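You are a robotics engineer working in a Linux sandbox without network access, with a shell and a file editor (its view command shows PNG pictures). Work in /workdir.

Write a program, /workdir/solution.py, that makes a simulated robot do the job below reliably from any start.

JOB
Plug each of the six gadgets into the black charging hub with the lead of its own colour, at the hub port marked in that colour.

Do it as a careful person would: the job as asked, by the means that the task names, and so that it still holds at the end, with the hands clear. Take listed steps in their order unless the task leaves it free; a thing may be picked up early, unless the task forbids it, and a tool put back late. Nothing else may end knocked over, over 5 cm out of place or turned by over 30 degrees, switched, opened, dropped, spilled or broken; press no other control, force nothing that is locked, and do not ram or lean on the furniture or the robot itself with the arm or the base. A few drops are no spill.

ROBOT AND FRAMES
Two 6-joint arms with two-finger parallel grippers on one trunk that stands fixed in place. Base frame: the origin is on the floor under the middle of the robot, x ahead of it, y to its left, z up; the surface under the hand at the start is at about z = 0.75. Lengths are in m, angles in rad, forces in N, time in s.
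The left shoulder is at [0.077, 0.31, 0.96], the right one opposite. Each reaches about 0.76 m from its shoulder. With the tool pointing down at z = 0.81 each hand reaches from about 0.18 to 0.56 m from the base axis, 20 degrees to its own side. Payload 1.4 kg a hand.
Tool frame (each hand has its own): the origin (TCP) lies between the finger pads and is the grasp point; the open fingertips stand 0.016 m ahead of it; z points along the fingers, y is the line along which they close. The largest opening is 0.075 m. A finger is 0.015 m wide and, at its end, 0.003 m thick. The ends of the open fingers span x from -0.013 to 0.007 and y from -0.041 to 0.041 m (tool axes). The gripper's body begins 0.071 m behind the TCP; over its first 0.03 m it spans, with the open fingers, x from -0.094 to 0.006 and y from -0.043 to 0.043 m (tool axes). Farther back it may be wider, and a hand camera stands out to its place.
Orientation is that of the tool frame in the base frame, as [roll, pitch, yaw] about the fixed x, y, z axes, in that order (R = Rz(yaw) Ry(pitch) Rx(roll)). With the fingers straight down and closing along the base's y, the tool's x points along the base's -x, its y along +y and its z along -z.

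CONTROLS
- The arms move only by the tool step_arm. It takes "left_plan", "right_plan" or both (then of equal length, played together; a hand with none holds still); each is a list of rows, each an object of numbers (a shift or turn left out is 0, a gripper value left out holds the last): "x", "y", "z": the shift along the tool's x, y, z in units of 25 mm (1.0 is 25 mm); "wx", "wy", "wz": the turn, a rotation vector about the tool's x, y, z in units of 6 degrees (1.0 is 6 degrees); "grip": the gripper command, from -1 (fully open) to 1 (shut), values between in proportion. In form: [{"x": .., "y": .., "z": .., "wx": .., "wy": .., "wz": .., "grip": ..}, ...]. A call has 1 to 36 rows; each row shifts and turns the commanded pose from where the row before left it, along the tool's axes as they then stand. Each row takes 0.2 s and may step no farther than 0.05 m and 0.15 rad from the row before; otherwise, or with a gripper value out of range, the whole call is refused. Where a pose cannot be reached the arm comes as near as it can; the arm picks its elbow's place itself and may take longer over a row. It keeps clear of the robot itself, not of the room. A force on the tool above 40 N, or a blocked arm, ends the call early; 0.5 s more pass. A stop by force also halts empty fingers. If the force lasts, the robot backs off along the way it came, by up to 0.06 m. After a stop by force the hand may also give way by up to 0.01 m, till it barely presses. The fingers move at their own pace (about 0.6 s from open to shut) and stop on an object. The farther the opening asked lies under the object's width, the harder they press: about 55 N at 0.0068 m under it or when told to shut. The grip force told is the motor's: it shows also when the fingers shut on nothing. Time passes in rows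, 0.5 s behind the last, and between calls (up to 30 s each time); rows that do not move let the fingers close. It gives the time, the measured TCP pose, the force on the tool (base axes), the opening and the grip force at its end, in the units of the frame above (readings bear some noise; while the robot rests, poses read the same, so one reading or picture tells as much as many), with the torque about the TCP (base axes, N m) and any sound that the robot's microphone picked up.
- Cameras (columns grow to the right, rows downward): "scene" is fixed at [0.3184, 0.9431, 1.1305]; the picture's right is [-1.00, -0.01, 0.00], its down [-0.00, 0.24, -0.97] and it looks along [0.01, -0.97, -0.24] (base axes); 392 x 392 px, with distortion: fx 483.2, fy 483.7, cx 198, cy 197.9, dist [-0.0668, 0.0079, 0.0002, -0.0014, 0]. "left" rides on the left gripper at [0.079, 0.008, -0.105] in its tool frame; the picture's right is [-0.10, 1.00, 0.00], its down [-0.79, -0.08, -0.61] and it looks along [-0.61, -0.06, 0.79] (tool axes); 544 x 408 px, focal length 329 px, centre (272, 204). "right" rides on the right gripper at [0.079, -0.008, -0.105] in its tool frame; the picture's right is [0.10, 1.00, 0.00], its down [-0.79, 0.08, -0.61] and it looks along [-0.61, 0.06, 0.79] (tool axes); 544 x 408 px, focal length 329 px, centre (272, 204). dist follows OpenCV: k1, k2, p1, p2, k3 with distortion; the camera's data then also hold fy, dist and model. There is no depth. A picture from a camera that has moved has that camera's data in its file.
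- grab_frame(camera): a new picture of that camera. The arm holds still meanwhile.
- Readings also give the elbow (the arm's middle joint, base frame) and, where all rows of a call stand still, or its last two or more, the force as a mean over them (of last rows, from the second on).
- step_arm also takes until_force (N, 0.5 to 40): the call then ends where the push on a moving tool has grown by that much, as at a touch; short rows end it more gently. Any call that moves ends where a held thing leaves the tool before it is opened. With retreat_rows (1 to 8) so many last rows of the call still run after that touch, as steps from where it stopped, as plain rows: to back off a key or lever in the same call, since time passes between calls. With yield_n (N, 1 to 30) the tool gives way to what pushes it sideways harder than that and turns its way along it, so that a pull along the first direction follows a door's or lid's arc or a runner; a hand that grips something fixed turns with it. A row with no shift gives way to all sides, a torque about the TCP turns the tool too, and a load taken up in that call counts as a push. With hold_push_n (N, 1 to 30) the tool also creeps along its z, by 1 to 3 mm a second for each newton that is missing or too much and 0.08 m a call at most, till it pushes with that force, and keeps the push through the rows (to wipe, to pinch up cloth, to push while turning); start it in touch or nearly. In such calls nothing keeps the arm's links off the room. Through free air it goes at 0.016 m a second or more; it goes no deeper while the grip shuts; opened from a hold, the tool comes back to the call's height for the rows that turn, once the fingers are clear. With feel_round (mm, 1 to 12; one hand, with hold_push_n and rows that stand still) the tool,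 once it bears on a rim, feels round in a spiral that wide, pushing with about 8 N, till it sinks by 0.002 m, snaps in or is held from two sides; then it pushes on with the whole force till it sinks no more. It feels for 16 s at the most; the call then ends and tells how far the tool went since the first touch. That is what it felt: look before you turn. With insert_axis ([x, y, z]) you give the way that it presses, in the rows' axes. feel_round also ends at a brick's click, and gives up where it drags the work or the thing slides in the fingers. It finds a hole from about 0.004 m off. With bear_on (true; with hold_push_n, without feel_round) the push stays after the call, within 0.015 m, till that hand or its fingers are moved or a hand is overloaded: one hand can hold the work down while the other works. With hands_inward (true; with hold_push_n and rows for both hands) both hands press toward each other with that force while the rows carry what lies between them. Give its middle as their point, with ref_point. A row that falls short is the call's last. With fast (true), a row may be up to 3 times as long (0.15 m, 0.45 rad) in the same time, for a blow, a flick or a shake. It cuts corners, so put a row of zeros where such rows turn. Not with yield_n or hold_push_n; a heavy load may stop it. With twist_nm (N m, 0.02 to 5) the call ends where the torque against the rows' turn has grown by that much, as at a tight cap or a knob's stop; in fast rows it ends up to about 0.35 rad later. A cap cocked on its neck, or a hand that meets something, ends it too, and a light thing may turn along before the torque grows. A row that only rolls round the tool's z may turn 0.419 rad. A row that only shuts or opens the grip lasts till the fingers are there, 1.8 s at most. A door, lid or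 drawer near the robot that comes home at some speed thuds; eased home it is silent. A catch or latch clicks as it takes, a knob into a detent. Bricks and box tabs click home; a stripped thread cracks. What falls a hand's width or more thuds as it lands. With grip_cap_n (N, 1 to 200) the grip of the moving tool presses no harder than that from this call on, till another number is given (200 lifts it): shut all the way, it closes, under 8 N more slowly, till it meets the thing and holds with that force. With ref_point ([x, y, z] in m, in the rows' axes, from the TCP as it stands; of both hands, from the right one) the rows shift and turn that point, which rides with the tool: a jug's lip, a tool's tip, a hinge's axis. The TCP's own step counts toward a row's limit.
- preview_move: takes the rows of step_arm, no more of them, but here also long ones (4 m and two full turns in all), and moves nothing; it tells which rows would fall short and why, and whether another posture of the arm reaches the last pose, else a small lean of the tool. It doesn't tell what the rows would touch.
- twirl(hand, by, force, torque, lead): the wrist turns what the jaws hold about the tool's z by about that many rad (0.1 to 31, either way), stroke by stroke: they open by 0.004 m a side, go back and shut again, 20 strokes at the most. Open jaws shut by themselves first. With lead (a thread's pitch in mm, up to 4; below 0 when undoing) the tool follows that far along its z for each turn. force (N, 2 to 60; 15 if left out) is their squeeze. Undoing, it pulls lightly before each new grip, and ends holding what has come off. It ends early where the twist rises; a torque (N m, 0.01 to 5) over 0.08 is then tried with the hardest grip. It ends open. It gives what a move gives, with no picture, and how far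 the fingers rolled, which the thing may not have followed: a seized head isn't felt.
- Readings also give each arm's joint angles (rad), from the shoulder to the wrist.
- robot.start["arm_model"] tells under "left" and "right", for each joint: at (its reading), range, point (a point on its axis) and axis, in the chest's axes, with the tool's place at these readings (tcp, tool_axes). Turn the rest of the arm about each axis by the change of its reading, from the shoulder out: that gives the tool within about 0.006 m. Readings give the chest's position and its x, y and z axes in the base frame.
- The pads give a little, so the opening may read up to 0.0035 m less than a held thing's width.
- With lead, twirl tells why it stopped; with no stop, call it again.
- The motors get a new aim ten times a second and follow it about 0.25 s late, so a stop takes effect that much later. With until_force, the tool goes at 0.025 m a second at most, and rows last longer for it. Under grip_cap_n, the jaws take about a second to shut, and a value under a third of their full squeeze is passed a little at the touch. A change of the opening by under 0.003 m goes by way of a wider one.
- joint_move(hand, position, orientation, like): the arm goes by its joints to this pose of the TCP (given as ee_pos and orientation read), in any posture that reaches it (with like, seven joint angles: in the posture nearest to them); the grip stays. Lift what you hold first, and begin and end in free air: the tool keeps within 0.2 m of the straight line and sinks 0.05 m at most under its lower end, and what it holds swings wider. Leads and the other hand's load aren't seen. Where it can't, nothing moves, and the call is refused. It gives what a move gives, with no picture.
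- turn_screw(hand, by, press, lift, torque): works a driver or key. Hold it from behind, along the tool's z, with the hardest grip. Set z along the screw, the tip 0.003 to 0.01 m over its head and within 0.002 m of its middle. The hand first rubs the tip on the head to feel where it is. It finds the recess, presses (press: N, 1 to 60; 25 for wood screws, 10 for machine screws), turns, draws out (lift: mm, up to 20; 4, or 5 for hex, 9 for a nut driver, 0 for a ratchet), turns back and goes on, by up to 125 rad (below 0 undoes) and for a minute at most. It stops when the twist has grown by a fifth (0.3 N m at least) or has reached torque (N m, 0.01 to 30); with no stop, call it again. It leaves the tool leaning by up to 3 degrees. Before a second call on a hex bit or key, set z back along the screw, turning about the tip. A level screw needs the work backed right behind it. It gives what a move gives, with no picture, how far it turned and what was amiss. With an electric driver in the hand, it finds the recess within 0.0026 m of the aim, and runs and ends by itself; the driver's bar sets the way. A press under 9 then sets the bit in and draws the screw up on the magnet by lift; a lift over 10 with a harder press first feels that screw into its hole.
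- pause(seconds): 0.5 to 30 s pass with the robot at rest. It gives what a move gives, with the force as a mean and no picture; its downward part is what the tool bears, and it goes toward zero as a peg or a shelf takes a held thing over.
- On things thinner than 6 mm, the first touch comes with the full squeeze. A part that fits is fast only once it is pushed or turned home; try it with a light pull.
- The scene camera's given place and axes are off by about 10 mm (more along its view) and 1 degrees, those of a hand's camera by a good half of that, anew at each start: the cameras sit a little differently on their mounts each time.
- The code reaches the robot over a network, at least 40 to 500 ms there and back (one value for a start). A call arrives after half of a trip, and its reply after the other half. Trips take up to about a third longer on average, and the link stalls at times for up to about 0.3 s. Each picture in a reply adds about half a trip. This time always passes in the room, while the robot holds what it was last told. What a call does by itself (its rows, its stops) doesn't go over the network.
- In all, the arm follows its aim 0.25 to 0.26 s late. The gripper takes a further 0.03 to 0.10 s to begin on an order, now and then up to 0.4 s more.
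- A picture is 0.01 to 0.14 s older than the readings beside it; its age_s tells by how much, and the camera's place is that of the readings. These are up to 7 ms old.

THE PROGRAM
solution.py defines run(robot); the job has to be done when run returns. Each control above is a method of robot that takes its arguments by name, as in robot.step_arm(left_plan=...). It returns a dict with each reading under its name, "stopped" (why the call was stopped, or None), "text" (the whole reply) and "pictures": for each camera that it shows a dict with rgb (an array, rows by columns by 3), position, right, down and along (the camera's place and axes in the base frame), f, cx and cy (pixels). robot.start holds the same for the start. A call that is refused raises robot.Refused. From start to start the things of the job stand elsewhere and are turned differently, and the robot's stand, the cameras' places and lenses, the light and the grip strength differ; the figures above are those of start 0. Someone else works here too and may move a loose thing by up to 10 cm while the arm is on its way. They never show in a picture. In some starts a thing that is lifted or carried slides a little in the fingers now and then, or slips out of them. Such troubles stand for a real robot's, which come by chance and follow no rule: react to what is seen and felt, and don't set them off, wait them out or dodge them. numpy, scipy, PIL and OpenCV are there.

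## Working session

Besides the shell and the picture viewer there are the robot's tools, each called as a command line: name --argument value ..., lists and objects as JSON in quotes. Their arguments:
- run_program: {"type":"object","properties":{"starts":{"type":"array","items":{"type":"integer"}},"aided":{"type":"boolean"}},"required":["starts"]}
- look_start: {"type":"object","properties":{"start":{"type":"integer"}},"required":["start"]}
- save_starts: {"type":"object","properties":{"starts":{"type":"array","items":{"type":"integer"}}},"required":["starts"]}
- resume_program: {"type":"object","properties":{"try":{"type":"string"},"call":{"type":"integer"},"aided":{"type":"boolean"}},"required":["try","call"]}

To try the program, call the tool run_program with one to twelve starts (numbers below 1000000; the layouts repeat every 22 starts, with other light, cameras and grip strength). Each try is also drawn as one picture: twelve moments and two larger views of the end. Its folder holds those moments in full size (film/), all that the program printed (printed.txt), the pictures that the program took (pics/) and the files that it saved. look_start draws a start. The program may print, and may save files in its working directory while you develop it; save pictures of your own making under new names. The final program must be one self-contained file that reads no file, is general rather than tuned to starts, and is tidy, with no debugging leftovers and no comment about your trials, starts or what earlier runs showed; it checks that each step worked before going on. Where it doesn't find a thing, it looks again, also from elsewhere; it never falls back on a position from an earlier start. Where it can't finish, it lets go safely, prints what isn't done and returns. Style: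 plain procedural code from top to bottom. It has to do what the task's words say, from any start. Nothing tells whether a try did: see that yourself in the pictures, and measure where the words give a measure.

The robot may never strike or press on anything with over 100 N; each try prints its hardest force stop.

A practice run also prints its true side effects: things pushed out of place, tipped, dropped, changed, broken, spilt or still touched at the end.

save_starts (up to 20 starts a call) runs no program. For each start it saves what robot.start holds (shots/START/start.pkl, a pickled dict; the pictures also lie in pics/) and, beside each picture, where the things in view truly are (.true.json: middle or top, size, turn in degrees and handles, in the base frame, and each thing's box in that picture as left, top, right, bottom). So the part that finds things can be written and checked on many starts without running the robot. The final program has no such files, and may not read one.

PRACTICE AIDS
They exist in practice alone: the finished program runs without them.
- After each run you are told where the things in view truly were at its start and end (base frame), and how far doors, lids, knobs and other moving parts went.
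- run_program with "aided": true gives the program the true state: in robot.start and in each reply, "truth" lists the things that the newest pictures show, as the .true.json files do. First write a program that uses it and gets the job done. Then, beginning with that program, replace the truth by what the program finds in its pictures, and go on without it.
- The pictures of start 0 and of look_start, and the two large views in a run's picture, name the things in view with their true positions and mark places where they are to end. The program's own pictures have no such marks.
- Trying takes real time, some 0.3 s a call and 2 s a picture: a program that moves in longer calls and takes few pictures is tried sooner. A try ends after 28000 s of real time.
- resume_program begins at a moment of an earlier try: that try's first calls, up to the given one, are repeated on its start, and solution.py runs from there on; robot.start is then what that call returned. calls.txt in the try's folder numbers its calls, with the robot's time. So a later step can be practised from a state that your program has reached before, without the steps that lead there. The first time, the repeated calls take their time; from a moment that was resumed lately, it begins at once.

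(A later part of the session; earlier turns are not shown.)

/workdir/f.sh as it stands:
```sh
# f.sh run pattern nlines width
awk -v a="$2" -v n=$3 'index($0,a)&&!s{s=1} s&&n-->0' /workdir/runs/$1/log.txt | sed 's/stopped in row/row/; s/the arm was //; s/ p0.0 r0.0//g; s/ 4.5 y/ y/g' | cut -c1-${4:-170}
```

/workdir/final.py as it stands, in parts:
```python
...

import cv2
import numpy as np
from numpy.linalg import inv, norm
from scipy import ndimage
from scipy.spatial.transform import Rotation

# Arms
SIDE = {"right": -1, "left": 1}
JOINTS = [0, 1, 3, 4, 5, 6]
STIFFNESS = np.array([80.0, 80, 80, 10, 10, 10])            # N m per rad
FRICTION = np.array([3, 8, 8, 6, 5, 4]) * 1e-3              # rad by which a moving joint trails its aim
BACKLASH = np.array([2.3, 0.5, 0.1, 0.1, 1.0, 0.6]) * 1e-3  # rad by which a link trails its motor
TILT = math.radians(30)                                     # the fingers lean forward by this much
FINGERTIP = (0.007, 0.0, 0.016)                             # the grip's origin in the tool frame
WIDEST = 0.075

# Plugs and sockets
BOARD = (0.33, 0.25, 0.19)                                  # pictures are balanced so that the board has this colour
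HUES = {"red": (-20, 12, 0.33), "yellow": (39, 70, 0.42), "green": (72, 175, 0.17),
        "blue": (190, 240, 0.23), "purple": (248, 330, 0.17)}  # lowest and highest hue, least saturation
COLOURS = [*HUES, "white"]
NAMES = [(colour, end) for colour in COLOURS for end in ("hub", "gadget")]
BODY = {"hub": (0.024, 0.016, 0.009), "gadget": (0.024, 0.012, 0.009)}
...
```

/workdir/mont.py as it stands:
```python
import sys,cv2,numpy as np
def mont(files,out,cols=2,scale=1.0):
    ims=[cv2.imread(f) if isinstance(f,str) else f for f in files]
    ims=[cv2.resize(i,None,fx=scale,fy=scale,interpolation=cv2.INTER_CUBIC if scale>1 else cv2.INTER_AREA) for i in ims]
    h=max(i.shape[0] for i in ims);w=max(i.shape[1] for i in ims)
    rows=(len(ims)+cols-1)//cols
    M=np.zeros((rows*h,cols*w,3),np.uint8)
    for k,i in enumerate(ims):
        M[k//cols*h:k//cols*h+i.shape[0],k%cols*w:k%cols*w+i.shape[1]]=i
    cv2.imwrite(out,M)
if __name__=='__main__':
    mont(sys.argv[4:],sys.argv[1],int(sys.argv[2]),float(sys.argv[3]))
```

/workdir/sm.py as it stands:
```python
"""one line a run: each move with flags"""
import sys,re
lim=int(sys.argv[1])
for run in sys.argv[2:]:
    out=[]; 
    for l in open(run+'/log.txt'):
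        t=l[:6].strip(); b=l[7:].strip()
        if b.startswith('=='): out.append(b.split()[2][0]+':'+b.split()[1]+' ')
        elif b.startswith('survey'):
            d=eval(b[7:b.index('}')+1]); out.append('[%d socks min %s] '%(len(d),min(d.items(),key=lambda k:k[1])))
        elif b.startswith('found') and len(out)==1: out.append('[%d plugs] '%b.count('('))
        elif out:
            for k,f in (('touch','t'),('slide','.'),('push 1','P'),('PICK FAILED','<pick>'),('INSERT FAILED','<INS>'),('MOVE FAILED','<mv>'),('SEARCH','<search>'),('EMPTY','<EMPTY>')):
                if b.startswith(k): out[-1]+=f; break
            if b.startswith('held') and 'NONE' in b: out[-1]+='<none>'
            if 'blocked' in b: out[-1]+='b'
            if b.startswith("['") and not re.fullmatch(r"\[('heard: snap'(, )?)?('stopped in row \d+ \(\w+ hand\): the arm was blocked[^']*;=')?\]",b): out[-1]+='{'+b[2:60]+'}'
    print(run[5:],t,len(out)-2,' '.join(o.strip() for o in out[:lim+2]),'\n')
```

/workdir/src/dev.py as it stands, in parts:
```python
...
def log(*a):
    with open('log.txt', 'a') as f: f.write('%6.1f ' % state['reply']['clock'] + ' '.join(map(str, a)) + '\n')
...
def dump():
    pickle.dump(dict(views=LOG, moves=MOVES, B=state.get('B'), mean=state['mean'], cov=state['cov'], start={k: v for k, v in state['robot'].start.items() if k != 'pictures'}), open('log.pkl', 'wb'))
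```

run_program --starts '[0,2,3,5,15,16,18,21]' --aided true

```text
start 0: the program ran to its end; ended at 1291 s after 763 calls; force stops 0; side effects: none; picture: runs/018_start0/film.png
truly, at the start (base frame, m): blue lead middle [0.338, -0.072, 0.766]; blue usb plug middle [0.452, -0.096, 0.768], turned -89.0 degrees; blue small plug middle [0.452, -0.046, 0.768], turned -89.0 degrees; red lead middle [0.34, -0.293, 0.766]; red usb plug middle [0.454, -0.316, 0.768], turned -89.0 degrees; red small plug middle [0.453, -0.266, 0.768], turned -89.0 degrees; green lead middle [0.335, 0.257, 0.766]; green usb plug middle [0.449, 0.234, 0.768], turned -89.0 degrees; green small plug middle [0.449, 0.284, 0.768], turned -89.0 degrees; yellow lead middle [0.337, 0.037, 0.766]; yellow usb plug middle [0.451, 0.064, 0.768], turned -89.0 degrees; yellow small plug middle [0.45, 0.014, 0.768], turned -89.0 degrees; purple lead middle [0.335, 0.147, 0.766]; purple usb plug middle [0.45, 0.174, 0.768], turned -89.0 degrees; purple small plug middle [0.45, 0.124, 0.768], turned -89.0 degrees; white lead middle [0.339, -0.183, 0.766]
truly, at the end (base frame, m): blue lead middle [0.406, 0.157, 0.785]; blue usb plug middle [0.502, 0.033, 0.8], turned -89.0 degrees; blue small plug middle [0.499, 0.283, 0.801], turned -89.0 degrees; red lead middle [0.392, 0.138, 0.781]; red usb plug middle [0.502, 0.066, 0.801], turned -89.0 degrees; red small plug middle [0.498, 0.21, 0.801], turned -89.0 degrees; green lead middle [0.395, 0.051, 0.781]; green usb plug middle [0.503, -0.033, 0.801], turned -90.0 degrees; green small plug middle [0.5, 0.135, 0.801], turned -89.0 degrees; yellow lead middle [0.397, -0.084, 0.783]; yellow usb plug middle [0.503, 0.0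, 0.801], turned -89.0 degrees; yellow small plug middle [0.503, -0.167, 0.801], turned -90.0 degrees; purple lead middle [0.395, -0.17, 0.782]; purple usb plug middle [0.504, -0.099, 0.801], turned -89.0 degrees; purple small plug middle [0.504, -0.24, 0.801], turned -90.0 degrees; white lead middle [0.41, -0.191, 0.782]
25 moves

start 2: the program crashed; ended at 461 s after 285 calls; force stops 0; side effects: cb red lead b is still touched; picture: runs/018_start2/film.png
truly, at the start (base frame, m): blue lead middle [0.303, -0.125, 0.766]; blue usb plug middle [0.418, -0.146, 0.768], turned -88.0 degrees; blue small plug middle [0.417, -0.096, 0.768], turned -88.0 degrees; red lead middle [0.311, -0.345, 0.766]; red usb plug middle [0.426, -0.366, 0.768], turned -88.0 degrees; red small plug middle [0.423, -0.316, 0.768], turned -88.0 degrees; green lead middle [0.292, 0.205, 0.766]; green usb plug middle [0.407, 0.184, 0.768], turned -88.0 degrees; green small plug middle [0.406, 0.233, 0.768], turned -88.0 degrees; yellow lead middle [0.299, -0.015, 0.766]; yellow usb plug middle [0.413, 0.014, 0.768], turned -88.0 degrees; yellow small plug middle [0.413, -0.036, 0.768], turned -88.0 degrees; purple lead middle [0.296, 0.095, 0.766]; purple usb plug middle [0.409, 0.124, 0.768], turned -88.0 degrees; purple small plug middle [0.411, 0.074, 0.768], turned -88.0 degrees; white lead middle [0.307, -0.235, 0.766]
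truly, at the end (base frame, m): blue lead middle [0.323, 0.246, 0.774]; blue usb plug middle [0.398, 0.194, 0.768], turned -91.0 degrees; blue small plug middle [0.455, 0.234, 0.801], turned -88.0 degrees; red lead middle [0.345, 0.041, 0.78]; red usb plug middle [0.411, -0.119, 0.769], turned -135.0 degrees; red small plug middle [0.452, 0.158, 0.806], turned -88.0 degrees; green lead middle [0.327, 0.09, 0.773]; green usb plug middle [0.399, 0.03, 0.768], turned -92.0 degrees; green small plug middle [0.461, 0.086, 0.801], turned -89.0 degrees; yellow lead middle [0.299, -0.015, 0.766]; yellow usb plug middle [0.413, 0.013, 0.768], turned -88.0 degrees; yellow small plug middle [0.413, -0.036, 0.768], turned -88.0 degrees; purple lead middle [0.262, -0.017, 0.768]; purple usb plug middle [0.373, -0.016, 0.768], turned -101.0 degrees; purple small plug middle [0.375, -0.062, 0.769], turned -110.0 degrees; white lead middle [0.307, -0.235, 0.766]
14 moves
Traceback (most recent call last):
  File "solution.py", line 993, in run
    try: _run(robot)
         ~~~~^^^^^^^
  File "solution.py", line 882, in run
    if not bring(colour, goals):
           ~~~~~^^^^^^^^^^^^^^^
  File "solution.py", line 803, in bring
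    carry(hand, name, spot)
    ~~~~~^^^^^^^^^^^^^^^^^^
  File "solution.py", line 982, in carry
    _carry(hand, name, spot); log('  done', tstr(name))
    ~~~~~~^^^^^^^^^^^^^^^^^^
  File "solution.py", line 718, in carry
    if spot is None and abs(width - BODY[name[1]][1]) < 0.0015 and insert(hand, name, held):
                                                                   ~~~~~~^^^^^^^^^^^^^^^^^^
  File "solution.py", line 970, in insert
    state['ins'] = name; state['held'] = None; r = _insert(hand, name, held); state['ins'] = None
                                                   ~~~~~~~^^^^^^^^^^^^^^^^^^
  File "solution.py", line 699, in insert
    push_home(hand, forces)
    ~~~~~~~~~^^^^^^^^^^^^^^
  File "solution.py", line 679, in push_home
    press(hand, goal, *[(8, 0, -1.6)] * free, (4, 0, -1.5), (0, 0, -0.5))
                                        ^^^^
UnboundLocalError: cannot access local variable 'free' where it is not associated with a value

start 3: the program ran to its end; ended at 881 s after 552 calls; force stops 0; side effects: none; picture: runs/018_start3/film.png
truly, at the start (base frame, m): blue lead middle [0.363, 0.041, 0.766]; blue usb plug middle [0.477, 0.016, 0.768], turned -90.0 degrees; blue small plug middle [0.477, 0.066, 0.768], turned -90.0 degrees; red lead middle [0.364, -0.179, 0.766]; red usb plug middle [0.479, -0.204, 0.768], turned -90.0 degrees; red small plug middle [0.477, -0.154, 0.768], turned -90.0 degrees; green lead middle [0.361, 0.371, 0.766]; green usb plug middle [0.475, 0.346, 0.768], turned -90.0 degrees; green small plug middle [0.475, 0.396, 0.768], turned -90.0 degrees; yellow lead middle [0.362, 0.151, 0.766]; yellow usb plug middle [0.476, 0.176, 0.768], turned -90.0 degrees; yellow small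 plug middle [0.476, 0.126, 0.768], turned -90.0 degrees; purple lead middle [0.362, 0.261, 0.766]; purple usb plug middle [0.476, 0.286, 0.768], turned -90.0 degrees; purple small plug middle [0.476, 0.236, 0.768], turned -90.0 degrees; white lead middle [0.364, -0.069, 0.766]
truly, at the end (base frame, m): blue lead middle [0.392, 0.411, 0.774]; blue usb plug middle [0.464, 0.36, 0.768], turned -90.0 degrees; blue small plug middle [0.525, 0.395, 0.801], turned -90.0 degrees; red lead middle [0.356, 0.32, 0.766]; red usb plug middle [0.473, 0.275, 0.768], turned -104.0 degrees; red small plug middle [0.462, 0.323, 0.768], turned -101.0 degrees; green lead middle [0.395, 0.253, 0.774]; green usb plug middle [0.472, 0.19, 0.768], turned -98.0 degrees; green small plug middle [0.526, 0.248, 0.801], turned -90.0 degrees; yellow lead middle [0.363, 0.151, 0.766]; yellow usb plug middle [0.478, 0.173, 0.768], turned -95.0 degrees; yellow small plug middle [0.476, 0.126, 0.768], turned -90.0 degrees; purple lead middle [0.323, 0.15, 0.768]; purple usb plug middle [0.435, 0.153, 0.768], turned -101.0 degrees; purple small plug middle [0.436, 0.103, 0.769], turned -109.0 degrees; white lead middle [0.364, -0.069, 0.766]
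CUT OFF
18 moves

start 5: the program ran to its end; ended at 926 s after 601 calls; force stops 0; side effects: none; picture: runs/018_start5/film.png
truly, at the start (base frame, m): blue lead middle [0.293, -0.071, 0.766]; blue usb plug middle [0.407, -0.096, 0.768], turned -90.0 degrees; blue small plug middle [0.408, -0.046, 0.768], turned -90.0 degrees; red lead middle [0.293, -0.291, 0.766]; red usb plug middle [0.408, -0.315, 0.768], turned -90.0 degrees; red small plug middle [0.407, -0.266, 0.768], turned -90.0 degrees; green lead middle [0.293, 0.259, 0.766]; green usb plug middle [0.407, 0.234, 0.768], turned -90.0 degrees; green small plug middle [0.407, 0.284, 0.768], turned -90.0 degrees; yellow lead middle [0.293, 0.039, 0.766]; yellow usb plug middle [0.407, 0.064, 0.768], turned -90.0 degrees; yellow small plug middle [0.406, 0.014, 0.768], turned -90.0 degrees; purple lead middle [0.293, 0.149, 0.766]; purple usb plug middle [0.407, 0.174, 0.768], turned -90.0 degrees; purple small plug middle [0.407, 0.124, 0.768], turned -90.0 degrees; white lead middle [0.293, -0.181, 0.766]
truly, at the end (base frame, m): blue lead middle [0.326, 0.3, 0.774]; blue usb plug middle [0.398, 0.241, 0.768], turned -96.0 degrees; blue small plug middle [0.457, 0.284, 0.801], turned -90.0 degrees; red lead middle [0.325, 0.221, 0.776]; red usb plug middle [0.4, 0.168, 0.77], turned -91.0 degrees; red small plug middle [0.456, 0.211, 0.801], turned -90.0 degrees; green lead middle [0.325, 0.158, 0.772]; green usb plug middle [0.376, 0.081, 0.768], turned -108.0 degrees; green small plug middle [0.457, 0.135, 0.801], turned -91.0 degrees; yellow lead middle [0.293, 0.039, 0.766]; yellow usb plug middle [0.407, 0.064, 0.768], turned -90.0 degrees; yellow small plug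 middle [0.406, 0.014, 0.768], turned -90.0 degrees; purple lead middle [0.253, 0.038, 0.768]; purple usb plug middle [0.364, 0.042, 0.768], turned -101.0 degrees; purple small plug middle [0.366, -0.008, 0.769], turned -110.0 degrees; white lead middle [0.335, -0.16, 0.774]
CUT OFF
18 moves

start 15: the program ran to its end; ended at 1087 s after 670 calls; force stops 0; side effects: none; picture: runs/018_start15/film.png
truly, at the start (base frame, m): blue lead middle [0.366, -0.108, 0.766]; blue usb plug middle [0.479, -0.138, 0.768], turned -93.0 degrees; blue small plug middle [0.481, -0.088, 0.768], turned -93.0 degrees; red lead middle [0.355, -0.328, 0.766]; red usb plug middle [0.469, -0.358, 0.768], turned -93.0 degrees; red small plug middle [0.47, -0.308, 0.768], turned -93.0 degrees; green lead middle [0.381, 0.222, 0.766]; green usb plug middle [0.493, 0.192, 0.768], turned -93.0 degrees; green small plug middle [0.496, 0.242, 0.768], turned -93.0 degrees; yellow lead middle [0.37, 0.002, 0.766]; yellow usb plug middle [0.486, 0.022, 0.768], turned -93.0 degrees; yellow small plug middle [0.482, -0.028, 0.768], turned -93.0 degrees; purple lead middle [0.375, 0.112, 0.766]; purple usb plug middle [0.491, 0.132, 0.768], turned -93.0 degrees; purple small plug middle [0.489, 0.082, 0.768], turned -93.0 degrees; white lead middle [0.36, -0.218, 0.766]
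truly, at the end (base frame, m): blue lead middle [0.417, 0.259, 0.774]; blue usb plug middle [0.489, 0.196, 0.768], turned -100.0 degrees; blue small plug middle [0.546, 0.239, 0.801], turned -93.0 degrees; red lead middle [0.413, 0.169, 0.775]; red usb plug middle [0.497, 0.121, 0.769], turned -90.0 degrees; red small plug middle [0.542, 0.166, 0.801], turned -93.0 degrees; green lead middle [0.452, 0.157, 0.776]; green usb plug middle [0.477, 0.049, 0.768], turned -145.0 degrees; green small plug middle [0.535, 0.089, 0.806], turned -93.0 degrees; yellow lead middle [0.37, 0.002, 0.766]; yellow usb plug middle [0.486, 0.021, 0.768], turned -93.0 degrees; yellow small plug middle [0.482, -0.028, 0.768], turned -93.0 degrees; purple lead middle [0.328, 0.0, 0.767]; purple usb plug middle [0.441, 0.0, 0.768], turned -103.0 degrees; purple small plug middle [0.436, -0.056, 0.768], turned -111.0 degrees; white lead middle [0.404, -0.199, 0.774]
CUT OFF
20 moves

start 16: the program ran to its end; ended at 836 s after 542 calls; force stops 0; side effects: none; picture: runs/018_start16/film.png
truly, at the start (base frame, m): blue lead middle [0.294, 0.09, 0.766]; blue usb plug middle [0.407, 0.059, 0.768], turned -93.0 degrees; blue small plug middle [0.41, 0.109, 0.768], turned -93.0 degrees; red lead middle [0.283, -0.13, 0.766]; red usb plug middle [0.396, -0.161, 0.768], turned -93.0 degrees; red small plug middle [0.397, -0.111, 0.768], turned -93.0 degrees; green lead middle [0.312, 0.42, 0.766]; green usb plug middle [0.424, 0.389, 0.768], turned -93.0 degrees; green small plug middle [0.427, 0.439, 0.768], turned -93.0 degrees; yellow lead middle [0.3, 0.2, 0.766]; yellow usb plug middle [0.416, 0.219, 0.768], turned -93.0 degrees; yellow small plug middle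 [0.412, 0.169, 0.768], turned -93.0 degrees; purple lead middle [0.306, 0.31, 0.766]; purple usb plug middle [0.421, 0.329, 0.768], turned -93.0 degrees; purple small plug middle [0.419, 0.279, 0.768], turned -93.0 degrees; white lead middle [0.289, -0.02, 0.766]
truly, at the end (base frame, m): blue lead middle [0.346, 0.457, 0.774]; blue usb plug middle [0.417, 0.397, 0.768], turned -97.0 degrees; blue small plug middle [0.477, 0.436, 0.801], turned -93.0 degrees; red lead middle [0.306, 0.361, 0.768]; red usb plug middle [0.424, 0.325, 0.768], turned -106.0 degrees; red small plug middle [0.41, 0.359, 0.768], turned -103.0 degrees; green lead middle [0.338, 0.308, 0.772]; green usb plug middle [0.4, 0.237, 0.768], turned -103.0 degrees; green small plug middle [0.469, 0.286, 0.801], turned -94.0 degrees; yellow lead middle [0.3, 0.2, 0.766]; yellow usb plug middle [0.416, 0.218, 0.768], turned -93.0 degrees; yellow small plug middle [0.412, 0.169, 0.768], turned -93.0 degrees; purple lead middle [0.26, 0.204, 0.768]; purple usb plug middle [0.374, 0.2, 0.768], turned -103.0 degrees; purple small plug middle [0.369, 0.154, 0.769], turned -108.0 degrees; white lead middle [0.289, -0.02, 0.766]
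CUT OFF
16 moves

start 18: the program ran to its end; ended at 1262 s after 737 calls; force stops 0; side effects: none; picture: runs/018_start18/film.png
truly, at the start (base frame, m): blue lead middle [0.291, -0.058, 0.766]; blue usb plug middle [0.406, -0.082, 0.768], turned -90.0 degrees; blue small plug middle [0.406, -0.032, 0.768], turned -90.0 degrees; red lead middle [0.293, -0.278, 0.766]; red usb plug middle [0.407, -0.302, 0.768], turned -90.0 degrees; red small plug middle [0.406, -0.252, 0.768], turned -90.0 degrees; green lead middle [0.289, 0.272, 0.766]; green usb plug middle [0.403, 0.248, 0.768], turned -90.0 degrees; green small plug middle [0.403, 0.298, 0.768], turned -90.0 degrees; yellow lead middle [0.29, 0.052, 0.766]; yellow usb plug middle [0.405, 0.078, 0.768], turned -90.0 degrees; yellow small plug middle [0.404, 0.028, 0.768], turned -90.0 degrees; purple lead middle [0.289, 0.162, 0.766]; purple usb plug middle [0.404, 0.188, 0.768], turned -90.0 degrees; purple small plug middle [0.404, 0.138, 0.768], turned -90.0 degrees; white lead middle [0.292, -0.168, 0.766]
truly, at the end (base frame, m): blue lead middle [0.322, 0.312, 0.774]; blue usb plug middle [0.396, 0.256, 0.768], turned -94.0 degrees; blue small plug middle [0.453, 0.298, 0.801], turned -90.0 degrees; red lead middle [0.329, 0.232, 0.774]; red usb plug middle [0.417, 0.182, 0.768], turned -96.0 degrees; red small plug middle [0.453, 0.224, 0.801], turned -90.0 degrees; green lead middle [0.321, 0.086, 0.775]; green usb plug middle [0.389, -0.033, 0.77], turned -114.0 degrees; green small plug middle [0.454, 0.15, 0.801], turned -90.0 degrees; yellow lead middle [0.351, -0.067, 0.781]; yellow usb plug middle [0.456, 0.015, 0.801], turned -89.0 degrees; yellow small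 plug middle [0.456, -0.152, 0.801], turned -90.0 degrees; purple lead middle [0.348, -0.155, 0.782]; purple usb plug middle [0.457, -0.083, 0.801], turned -89.0 degrees; purple small plug middle [0.458, -0.226, 0.801], turned -90.0 degrees; white lead middle [0.364, -0.176, 0.782]
CUT OFF
24 moves

start 21: the program ran to its end; ended at 746 s after 446 calls; force stops 0; side effects: none; picture: runs/018_start21/film.png
truly, at the start (base frame, m): blue lead middle [0.358, -0.126, 0.766]; blue usb plug middle [0.473, -0.147, 0.768], turned -88.0 degrees; blue small plug middle [0.471, -0.097, 0.768], turned -88.0 degrees; red lead middle [0.364, -0.346, 0.766]; red usb plug middle [0.48, -0.367, 0.768], turned -88.0 degrees; red small plug middle [0.477, -0.317, 0.768], turned -88.0 degrees; green lead middle [0.348, 0.204, 0.766]; green usb plug middle [0.463, 0.183, 0.768], turned -88.0 degrees; green small plug middle [0.461, 0.233, 0.768], turned -88.0 degrees; yellow lead middle [0.354, -0.016, 0.766]; yellow usb plug middle [0.468, 0.013, 0.768], turned -88.0 degrees; yellow small plug middle [0.468, -0.037, 0.768], turned -88.0 degrees; purple lead middle [0.351, 0.094, 0.766]; purple usb plug middle [0.464, 0.123, 0.768], turned -88.0 degrees; purple small plug middle [0.466, 0.073, 0.768], turned -88.0 degrees; white lead middle [0.361, -0.236, 0.766]
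truly, at the end (base frame, m): blue lead middle [0.381, 0.227, 0.774]; blue usb plug middle [0.47, 0.187, 0.768], turned -84.0 degrees; blue small plug middle [0.511, 0.233, 0.801], turned -88.0 degrees; red lead middle [0.376, 0.174, 0.777]; red usb plug middle [0.437, 0.12, 0.778], turned -88.0 degrees; red small plug middle [0.513, 0.159, 0.801], turned -88.0 degrees; green lead middle [0.385, 0.102, 0.771]; green usb plug middle [0.449, 0.035, 0.768], turned -102.0 degrees; green small plug middle [0.515, 0.086, 0.801], turned -89.0 degrees; yellow lead middle [0.357, 0.04, 0.767]; yellow usb plug middle [0.455, 0.123, 0.769], turned -84.0 degrees; yellow small plug middle [0.476, -0.037, 0.768], turned -102.0 degrees; purple lead middle [0.316, -0.015, 0.767]; purple usb plug middle [0.428, -0.011, 0.768], turned -103.0 degrees; purple small plug middle [0.427, -0.065, 0.768], turned -105.0 degrees; white lead middle [0.404, -0.213, 0.774]
CUT OFF
21 moves
```

```bash
cd /workdir && python3 sm.py 32 runs/018_*
```

```text
018_start0 1269.5 25 [12 socks min ('Ws', 6)] <search> [12 plugs] l:Ps0 l:Pu55 l:Gu115 l:Gs! t..PP l:Bs210 l:Bu175 l:Bs! t.PP l:Bu265 r:Rs-25 r:Ru-60 l:Rs! t...t...t...t...t...t...<INS> l:Ru190 l:Rs! t...t...P r:Wu! t...t.PP r:Ws! t...t...t...PP r:Ps-115 r:Pu! t...PP r:Ps! t.PP r:Ys! t...t...t...t...t...t...<INS> l:Yu! t...t...t...t..PP r:Ys! t...t...t...t...t...t...PP r:Gu! t.PP l:Ru! t...t...t...t...t...t...<INS> l:Ru! t..PP l:Bu! t...PP 

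018_start15 1087.0 20 [12 socks min ('Ws', 4)] <search> [12 plugs] r:Ps-0 l:Pu55 l:Gu115 l:Gs! t...t...t...t..PP l:Bs211 l:Bu175 l:Bs! t..PP l:Bu265 r:Rs-35 r:Ru-70 r:Rs-35 l:Rs! t...t...t...t...t...t...<INS> l:Ru185 l:Rs! t...t...t...t...PPPPPt...t...<INS> l:Ru190 l:Rs! t...t...t...t...t...P r:Wu! t..PP r:Ws! t...t...t...t...t...t...<INS> r:Ws! t...t...t...t...t...t...<INS> r:Ws! t...t...t...t...t...t...<INS> 

018_start16 836.0 16 [12 socks min ('Bs', 2)] <search> [12 plugs] l:Ps-0 l:Pu55 l:Gu115 l:Gs! t..PP l:Bs210 l:Bu175 l:Bs! t..PP l:Bu266 l:Rs-35 r:Ru-70 l:Rs! t...t...t...t...t...t...<INS> l:Ru185 l:Rs! t...t...t...t...t...t...<INS> l:Rs! t...t...t...t...t...t...<INS> l:Rs! t...t...t...t...t...t...<INS> l:Rs! t...t...t...t...t...t...<INS> 

018_start18 1262.0 24 [12 socks min ('Ws', 6)] <search> [12 plugs] l:Ps-1 l:Pu55 l:Gu115 l:Gs! t...t.PP l:Bs210 l:Bu175 l:Bs! t..PPbP l:Bu265 r:Rs-31 r:Ru-66 l:Rs! t...t...t...t...t...t...<INS> l:Ru190 l:Rs! t...t...t...t...t...t...<INS> l:Rs! t...t...t...t...t...t...<INS> l:Rs! <none><INS> l:Rs! t...PP r:Wu! t...PP r:Ws! t...t...t...t..PP r:Ps-116 r:Pu! t.PP r:Ps! t.PP r:Ys! t...t...t...t...t...t...PP l:Yu! t..PP l:Gu! t...t...t...t...t...t...<INS> 

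018_start2 460.8 14 [12 socks min ('Ws', 4)] <search> [12 plugs] r:Ps0 l:Pu55 l:Gu115 l:Gs! <none><INS> l:Gu115 l:Gs! t...PP l:Bs210 l:Bu175 l:Bs! t.PP l:Bu265 r:Rs-35 r:Ru-70 r:Rs175 l:Rs! t.PPPPbPt. 

018_start21 745.9 21 [12 socks min ('Ws', 4)] <search> [12 plugs] r:Ps-0 l:Pu55 l:Gu115 l:Gs! t...t.PP l:Bs175 l:Bs210 l:Bu175 l:Bs! <none><INS> l:Bu265 l:Bs! t.PPP r:Rs-65 r:Ru-100 r:Rs135 r:Ru95 l:Rs! t...PP l:Ru190 r:Wu! t...t.PP r:Ws! t...t...t...t...t...t...<INS><search> r:Ws! <pick> r:Ws! <pick><search> r:Ws! <pick> 

018_start3 880.2 18 [12 socks min ('Bs', 3)] <search> [12 plugs] l:Ps0 l:Pu55 l:Gu115 l:Gs! t...t...t...t...t...t...<INS> l:Gu115 l:Gs! t...t...t...t...t...t...<INS> l:Gu115 l:Gs! t..PP l:Bs210 l:Bu175 l:Bs! t..PP l:Bu265 r:Rs-35 r:Ru-70 l:Rs! t...t...t...t...t...t...<INS> l:Ru185 l:Rs! t...t...t...t...t...t...<INS> l:Rs! t...t...t...t...t...t...<INS> 

018_start5 926.0 18 [12 socks min ('Ws', 5)] <search> [12 plugs] l:Ps-0 l:Pu55 l:Gu115 l:Gs! t.PP l:Bs210 l:Bu175 l:Bs! t..PP l:Bu265 r:Rs-30 r:Ru-65 l:Rs! t...t...t...t...t...t...<INS> l:Ru185 l:Rs! t...t...P r:Wu! t...t...t...t.PP r:Ws! t...t...t...t...t...t...<INS> r:Ws! t...t...t...t...t...t...<INS> r:Ws! t...t...t...t...t...t...<INS> r:Ws! t...t...t...t...t...t...<INS> 
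```

```bash
cd /workdir && sh f.sh 018_start0 '== Rs!' 75; echo; sh f.sh 018_start5 '== Ws!' 45
```

```text
 363.0 == Rs! left call 207
 366.5  see 53 ['0.82/0.97', '0.95/0.79'] Rs (-98.7 -23.1 y38.6) true (-103.5 -26.7 4 y38 t90 h9) Ru (-69.2 -59.7 y24.8) true (-73.8 -60.9 4 y25 t90 h9)
 372.9   picked 0.0112 z 5.0 (-101.5 -29.7 28 y39 t90 h9)
 378.1  held 55 w 0.0112 guess [8.6 2.5] fit [7.9 2.5] pitch -0.9 (-63.4 226.6 36.2 y0.2 p-1.2 r-0.1) true (-69.4 225.1 36 y1 t90 h9) own False 1
 381.5    near [-12.4   0.3   2.9] (-30.4 223.7 41 y1 t91 h10) 
 384.2    touch [-1.5 -0.8  5.2] (-19.4 223.7 43 y1 t92 h11) [-0.5, 0.1, 0.0]
 385.9    slide [-1.2  0.2 -1.5] (-19.4 223.7 37 y1 t91 h10) [-2.5, -0.4, -1.6]
 387.4    slide [-1.   0.3 -2.1] (-19.4 223.7 36 y1 t91 h10) [-4.2, -0.1, 4.0]
 388.6    slide [-1.   0.3 -2.2] (-19.4 223.7 36 y1 t91 h10) [-4.6, 1.4, 4.5]
 393.1    near [-9.6  1.4  4.2] (-27.4 225.7 42 y1 t91 h10) 
 395.8    touch [-1.6  0.2  4.9] (-19.4 223.7 43 y1 t92 h10) [0.1, -0.8, 0.0]
 397.5    slide [-0.8  0.4 -1.6] (-19.4 223.7 37 y1 t91 h9) [-3.1, -1.1, 0.9]
 399.1    slide [-0.6  0.4 -2.3] (-19.4 223.7 36 y1 t91 h10) [-4.3, -0.3, 6.8]
 400.1    slide [-0.7  0.5 -2.9] (-19.4 223.7 36 y1 t92 h10) [-5.0, 0.4, 10.1]
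 404.7    near [-12.2  -2.8   2.1] (-30.5 220.7 40 y1 t91 h10) 
 407.6    near [-12.3  -2.5   3.5] (-30.5 220.7 42 y1 t92 h10) 
 410.4    near [-11.8  -3.2   2.5] (-29.5 220.7 41 y1 t91 h10) 
 413.1    touch [-1.8 -3.5  5. ] (-19.5 221.7 43 y1 t92 h10) [0.0, -0.1, -0.1]
 414.9    slide [-1.4 -1.8 -1.3] (-19.5 221.7 37 y1 t91 h10) [-3.8, 0.1, -0.5]
 416.4    slide [-1.5 -1.8 -4.5] (-19.5 222.7 34 y1 t91 h10) [-0.7, -0.2, 0.9]
 417.6    slide [-1.5 -1.6 -7.9] (-19.5 222.7 31 y1 t91 h9) [-1.8, 0.0, 0.6]
 422.1    near [-11.4  -0.2   6.8] (-29.4 223.7 45 y1 t91 h10) 
 424.9    touch [-1.7 -1.4  8.3] (-19.4 223.7 47 y1 t92 h11) [-1.9, 0.9, -0.6]
 426.8    slide [-1.3  0.2  0.1] (-19.4 223.7 38 y1 t91 h10) [-2.3, 0.1, -0.9]
 428.3    slide [-0.8 -0.  -2.2] (-19.4 223.7 36 y1 t91 h9) [-3.1, 1.1, 4.1]
 429.6    slide [-0.8  0.1 -2.8] (-19.4 223.7 36 y1 t92 h10) [-5.2, -0.2, 8.2]
 434.2    near [-12.    2.9   5.2] (-29.4 226.7 43 y1 t91 h10) 
 436.9    touch [-1.4  2.4  6.7] (-19.4 225.7 45 y1 t92 h10) [-1.4, -0.6, -0.4]
 438.8    slide [-0.8  2.6 -1.8] (-19.4 225.7 37 y1 t91 h9) [-4.0, 0.5, 0.0]
 440.5    slide [-0.4  2.6 -2. ] (-19.4 225.7 36 y-0 t91 h10) [-3.1, -0.8, 6.3]
 441.6    slide [-0.2  2.5 -2.2] (-18.4 225.6 36 y-0 t91 h10) [-4.2, 0.6, 6.4]
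 446.1    near [-9.9 -4.4  6.2] (-28.5 218.7 44 y-0 t91 h10) 
 449.0    near [-12.1  -4.4   3.9] (-30.5 220.7 42 y1 t91 h10) 
 451.9    near [-12.8  -2.6   5. ] (-31.5 220.8 43 y1 t91 h10) 
 454.6    touch [-1.4 -3.4  5.6] (-19.5 220.7 43 y1 t92 h11) [1.5, 0.0, -0.3]
 456.3    slide [-1.3 -3.2 -1.6] (-19.5 220.7 37 y1 t91 h10) [-1.0, -0.2, 0.0]
 457.6    slide [-1.4 -3.1 -5.6] (-19.5 220.7 33 y1 t91 h10) [-2.5, 0.3, 1.1]
 458.9    slide [-1.5 -2.7 -8.8] (-19.5 220.7 29 y-0 t91 h10) [0.1, 0.3, 0.6]
 460.5   INSERT FAILED
 467.4   done (-79.4 226.1 5 y26 t86 h11)
 470.8  see 56 ['0.90/0.82'] Ru (-61.2 -45.5 y-45.0) true (-64.6 -46.0 5 y-43 t89 h10)
 470.8 == Ru190 left call 273
 474.5  see 57 ['0.89/0.77'] Ru (-62.7 -47.6 y-42.9) true (-64.6 -46.0 5 y-43 t89 h10)
 480.7   picked 0.0147 z 3.5 (-63.7 -48.0 27 y-42 t90 h9)
 488.7   done (-74.7 193.1 5 y13 t85 h13)
 490.9  see 58 ['0.88/0.97', '0.91/0.80'] Rs (-76.2 225.9 y28.7) true (-80.4 225.1 5 y28 t88 h10) Ru (-70.8 192.2 y15.0) true (-74.7 193.1 5 y13 t85 h13)
 490.9 == Rs! left call 285
 494.3  see 59 ['0.81/0.96', '0.95/0.79'] Rs (-75.5 228.4 y27.9) true (-80.4 225.1 5 y28 t88 h10) Ru (-69.3 195.0 y12.9) true (-74.7 193.1 5 y13 t85 h13)
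 500.7   picked 0.0112 z 4.2 (-77.4 226.1 26 y28 t90 h9)
 505.5  held 61 w 0.0112 guess [11.4  2.5] fit [10.5  2.1] pitch -0.3 (-66.8 225.5 36.6 y-0.1 p-0.6 r0.2) true (-71.4 225.1 35 y-0 t89 h10) own False 1
 509.2    near [-12.    1.1   3.7] (-28.4 226.7 42 y1 t90 h9) 
 512.0    near [-13.9  -1.    1.9] (-30.4 224.7 40 y-0 t90 h9) 
 514.8    near [-12.4  -0.9   3.3] (-29.4 224.7 42 y-0 t90 h9) 
 517.6    touch [-3.2 -1.6  5.3] (-19.4 225.7 43 y1 t90 h10) [1.5, 0.0, 0.5]
 519.3    slide [-2.2  0.4 -1.2] (-19.4 225.7 37 y1 t90 h10) [-2.9, 0.3, 0.0]
 521.0    slide [-2.1  0.5 -1.9] (-19.4 225.7 37 y1 t90 h9) [-3.1, 0.6, 5.1]
 522.2    slide [-2.2  0.3 -2. ] (-19.4 225.7 37 y1 t90 h9) [-5.2, 0.5, 6.7]
 526.8    near [-12.    0.5   2.3] (-28.4 225.7 40 y-0 t90 h9) 
 529.6    near [-12.   2.   3.] (-28.4 227.7 41 y1 t90 h9) 
 532.4    touch [-3.6 -0.4  4. ] (-19.4 226.7 43 y1 t91 h10) [-2.6, 1.6, 0.3]
 533.9    slide [-2.4  1.3 -1.4] (-19.4 226.7 37 y1 t90 h10) [-1.7, 0.0, 1.8]
 535.4    slide [-2.4  1.4 -1.7] (-19.4 226.7 37 y1 t90 h9) [-4.0, 0.5, 5.8]
 536.5    slide [-2.1  1.4 -2.1] (-19.4 226.7 37 y1 t90 h9) [-5.1, -0.8, 7.5]
 539.2        ['heard: snap']
 539.2    push 10.5 [ 5.3  1.2 -0.8] (-13.4 225.6 37 y1 t91 h10) [-9.1, -0.6, -0.2]
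 541.4    ease [ 1.8  1.4 -1.9] (-14.4 225.6 37 y1 t91 h10) [-0.1, 0.6, -0.8]
 544.2   done (-14.4 225.6 37 y1 t91 h10)
 550.4  see 62 ['0.98/0.80', '0.84/0.93'] Ws (-59.4 -191.1 y0.0) true - Wu (-59.0 -139.8 y0.0) true -
 550.4 == Wu! right call 321
 553.3  see 63 ['0.90/0.74', '0.62/0.83'] Ws (-58.4 -191.9 y0.0) true - Wu (-58.6 -139.9 y0.0) true -
 559.8   picked 0.0147 z 3.6 -
 564.0   innov 65 5 [-1.2  1.7 -0.4]
 564.0  held 65 w 0.0147 guess [9.8 2.5] fit [9.6 2.8] pitch 2.7 (-64.8 -49.2 36.3 y0.4 p2.2 r-0.0) true - own True 5
 567.4    near [-11.8  -0.6   4.5] - 
 570.2    touch [-5.9 -0.2  3.7] - [0.6, -0.3, -0.7]

 565.7 == Ws! right call 363
 568.5  see 67 ['0.71/0.90'] Ws (-55.6 -190.8 y-28.7) true -
 574.0   picked 0.0112 z 4.5 -
 578.1  held 69 w 0.0112 guess [7.9 2.5] fit [6.1 1.8] pitch -0.4 (-66.0 -300.2 34.3 y-0.2 p-0.8 r0.0) true - own False 2
 581.1    near [-12.2  -0.2   3.9] - 
 583.7    touch [-1.7 -0.5  5.1] - [-0.9, 0.3, -0.2]
 585.4    slide [-1.1 -0.6 -0.7] - [-4.5, -0.8, 2.0]
 587.0    slide [-1.4 -0.6 -1.2] - [-5.2, 0.0, 7.6]
 588.0    slide [-1.2 -0.1 -1.8] - [-7.6, -0.3, 10.5]
 592.2    near [-11.4   1.4   3.9] - 
 594.8    touch [-1.8  1.3  5.9] - [0.5, -0.1, -0.3]
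 596.4    slide [-1.6  1.4 -1.7] - [-2.2, 0.3, 0.0]
 598.0    slide [-2.1  1.6 -4.7] - [-0.9, -0.1, 0.1]
 599.2    slide [-2.   2.1 -7.6] - [-2.5, 0.7, -0.1]
 603.1    near [-11.2  -2.5   4.2] - 
 605.7    near [-11.   -1.6   3.3] - 
 608.3    touch [-2.  -2.8  4.4] - [-0.9, -0.3, 0.7]
 609.9    slide [-1.1 -0.8 -0.7] - [-3.9, -1.7, 1.9]
 611.7    slide [-0.9 -1.5 -1.3] - [-4.1, -0.1, 7.0]
 612.7    slide [-1.  -1.5 -1.2] - [-5.6, 0.3, 7.1]
 616.8    near [-11.5  -0.4   6.7] - 
 619.4    touch [-1.9 -0.6  8.8] - [-0.7, 0.2, 0.5]
 621.2    slide [-1.2 -0.3 -0.8] - [-4.2, -0.3, 2.1]
 622.8    slide [-1.5 -0.3 -1.4] - [-3.4, 0.6, 5.7]
 624.0    slide [-1.5  0.  -1.5] - [-6.4, -0.9, 7.3]
 628.1    near [-10.5   3.6   5.3] - 
 630.7    touch [-1.7  4.6  6.3] - [-0.7, 0.1, -0.1]
 632.5    slide [-1.7  3.  -2. ] - [-3.9, 0.6, 0.8]
 634.1    slide [-2.   3.2 -5.7] - [-1.6, 0.7, 0.2]
 635.1    slide [-1.9  3.2 -7.7] - [-2.4, -0.1, -0.6]
 639.2    near [-11.1  -2.5   5.3] - 
 642.0    touch [-2.1 -3.6  6.4] - [-2.9, 0.0, 0.0]
 643.9    slide [-1.6 -3.6 -1.8] - [-1.7, 0.2, -0.2]
 645.5    slide [-1.8 -3.4 -5.3] - [-1.5, -0.8, 1.0]
 646.8    slide [-1.8 -3.6 -6.7] - [-2.9, -0.5, 0.5]
 648.2   INSERT FAILED
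 654.6   done -
 656.3  see 70 ['0.80/0.93'] Ws (-76.6 -299.6 y-48.4) true -
 656.3 == Ws! right call 423
 659.6  see 71 ['0.64/0.82'] Ws (-76.1 -304.2 y-48.4) true -
 665.1   picked 0.0112 z 5.3 -
 669.8  held 73 w 0.0112 guess [10.4  2.5] fit [7.1 2.3] pitch -0.7 (-67.9 -299.4 35.2 y-0.1 p-1.2 r0.0) true - own False 2
 672.8    near [-12.3   0.3   3. ] - 
 675.4    touch [-2.5 -0.2  5.5] - [-0.2, 0.9, -0.1]
 677.0    slide [-1.9  0.1 -1.3] - [-3.8, -1.0, 1.7]
```

```bash
cd /workdir && cat > sl.py <<'E'
import re,glob,sys,numpy as np
rows=[]
for run in sorted(glob.glob(sys.argv[1])):
    tag=None;cur=None
    for l in open(run+'/log.txt'):
        b=l[7:].strip()
        if b.startswith('=='): tag=b.split()[1]+b.split()[2][0]
        m=re.match(r'(near|touch|slide|push \S+|ease) \[(.*?)\]',b)
        if m:
            v=[float(x) for x in m[2].split()]
            F=eval(b[b.rindex('['):]) if m[1]!='near' else None
            if m[1]=='near': near=v
            if m[1]=='touch': cur=dict(run=run[9:],tag=tag,near=near,touch=v,s=[],F=[],push=[],snap=False,t=l[:6]); rows.append(cur)
            if m[1]=='slide': cur['s'].append(v); cur['F'].append(F)
            if m[1].startswith('push'): cur['push'].append((m[1][5:],v,F))
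        if 'snap' in b and cur: cur['snap']=True
import pickle; pickle.dump(rows,open('sl.pkl','wb'))
from collections import defaultdict
G=defaultdict(list)
for r in rows: G['usb' if r['tag'][1]=='u' else 'flat' if r['tag'][0] in 'RYW' else 'round'].append(r)
import matplotlib; matplotlib.use('Agg'); import matplotlib.pyplot as plt
f,a=plt.subplots(3,3,figsize=(16,12))
for i,(k,g) in enumerate(G.items()):
    for r in g:
        c='g' if r['snap'] else 'm' if r['push'] else 'k'
        s=np.array([r['touch']]+r['s'])
        a[i,0].plot(s[:,1],s[:,2],'.-',c=c,lw=.4)
        a[i,1].plot(s[:,0]-s[0,0],s[:,2],'.-',c=c,lw=.4)
        a[i,2].plot(np.array(r['F'])[:,2],s[1:,2],'.-',c=c,lw=.4)
    a[i,0].set_title(k+' y-z');a[i,1].set_title('dx-z');a[i,2].set_title('Fz-z')
    for x in a[i]: x.grid()
plt.tight_layout(); plt.savefig('v/sl.png',dpi=80)
E
python3 sl.py 'runs/018_*'
```

```text
Traceback (most recent call last):
  File "/workdir/sl.py", line 21, in <module>
    import matplotlib; matplotlib.use('Agg'); import matplotlib.pyplot as plt
    ^^^^^^^^^^^^^^^^^
ModuleNotFoundError: No module named 'matplotlib'
```

```bash
cd /workdir && cat plot.py | head -40; python3 - <<'E'
s=open('/workdir/sl.py').read()
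i=s.index('import matplotlib')
s=s[:i]+'''
import cv2
W,H=520,380
im=np.full((3*H,3*W,3),255,np.uint8)
def pl(i,j,xs,ys,xr,c,title):
    P=lambda x,y:(int(j*W+20+(x-xr[0])/(xr[1]-xr[0])*(W-40)),int(i*H+20+(10-y)/20*(H-40)))
    if title:
        for x in range(xr[0],xr[1]+1): cv2.line(im,P(x,-10),P(x,10),(200,200,200) if x else (120,120,120)); cv2.putText(im,str(x),P(x,-10.8),0,.35,(0,0,0))
        for y in range(-10,11,2): cv2.line(im,P(xr[0],y),P(xr[1],y),(200,200,200) if y else (120,120,120)); cv2.putText(im,str(y),(j*W,P(0,y)[1]),0,.35,(0,0,0))
        cv2.putText(im,title,(j*W+40,i*H+14),0,.5,(0,0,0)); return
    pts=[P(x,y) for x,y in zip(xs,ys)]
    cv2.polylines(im,[np.array(pts)],False,tuple(255-(255-v)//3 for v in c),1,cv2.LINE_AA)
    cv2.circle(im,pts[-1],3,c,-1)
for i,(k,g) in enumerate(G.items()):
    R=[(-6,6),(-2,3),(-2,14)]
    for j,t in enumerate((k+' y-z','dx-z','Fz-z')): pl(i,j,0,0,R[j],0,t)
    for r in g:
        c=(0,160,0) if r['snap'] else (200,0,200) if r['push'] else (0,0,0)
        s=np.array([r['touch']]+r['s'])
        pl(i,0,s[:,1],s[:,2],R[0],c,0); pl(i,1,s[:,0]-s[0,0],s[:,2],R[1],c,0); pl(i,2,np.array(r['F'])[:,2],s[1:,2],R[2],c,0)
cv2.imwrite('v/sl.png',im)
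'''
open('/workdir/sl.py','w').write(s)
E
python3 sl.py 'runs/018_*'
```

```text
import numpy as np, cv2
from mont import mont
COL=[(255,0,0),(0,0,255),(0,160,0),(0,160,200),(200,0,200),(0,0,0)]
def panel(series,title='',w=800,h=200,xs=None,line=True):
    im=np.full((h,w,3),255,np.uint8); lo=min(np.min(s) for s in series); hi=max(np.max(s) for s in series)+1e-9
    xs=xs or [np.arange(len(s)) for s in series]; a=min(np.min(x) for x in xs); b=max(np.max(x) for x in xs)+1e-9
    for g in np.linspace(lo,hi,5):
        y=int(h-10-(g-lo)/(hi-lo)*(h-25)); cv2.line(im,(45,y),(w,y),(220,220,220)); cv2.putText(im,f'{g:.1f}',(0,y+4),0,.38,(0,0,0))
    for s,x,c in zip(series,xs,COL):
        P=np.c_[50+(np.array(x)-a)/(b-a)*(w-60),h-10-(np.array(s)-lo)/(hi-lo)*(h-25)].astype(np.int32)
        if line: cv2.polylines(im,[P],False,c,1,cv2.LINE_AA)
        for p in P: cv2.circle(im,tuple(int(v) for v in p),2,c,-1)
    cv2.putText(im,f'{title} x:{a:.2f}..{b:.2f}',(60,12),0,.45,(0,0,0)); return im
```

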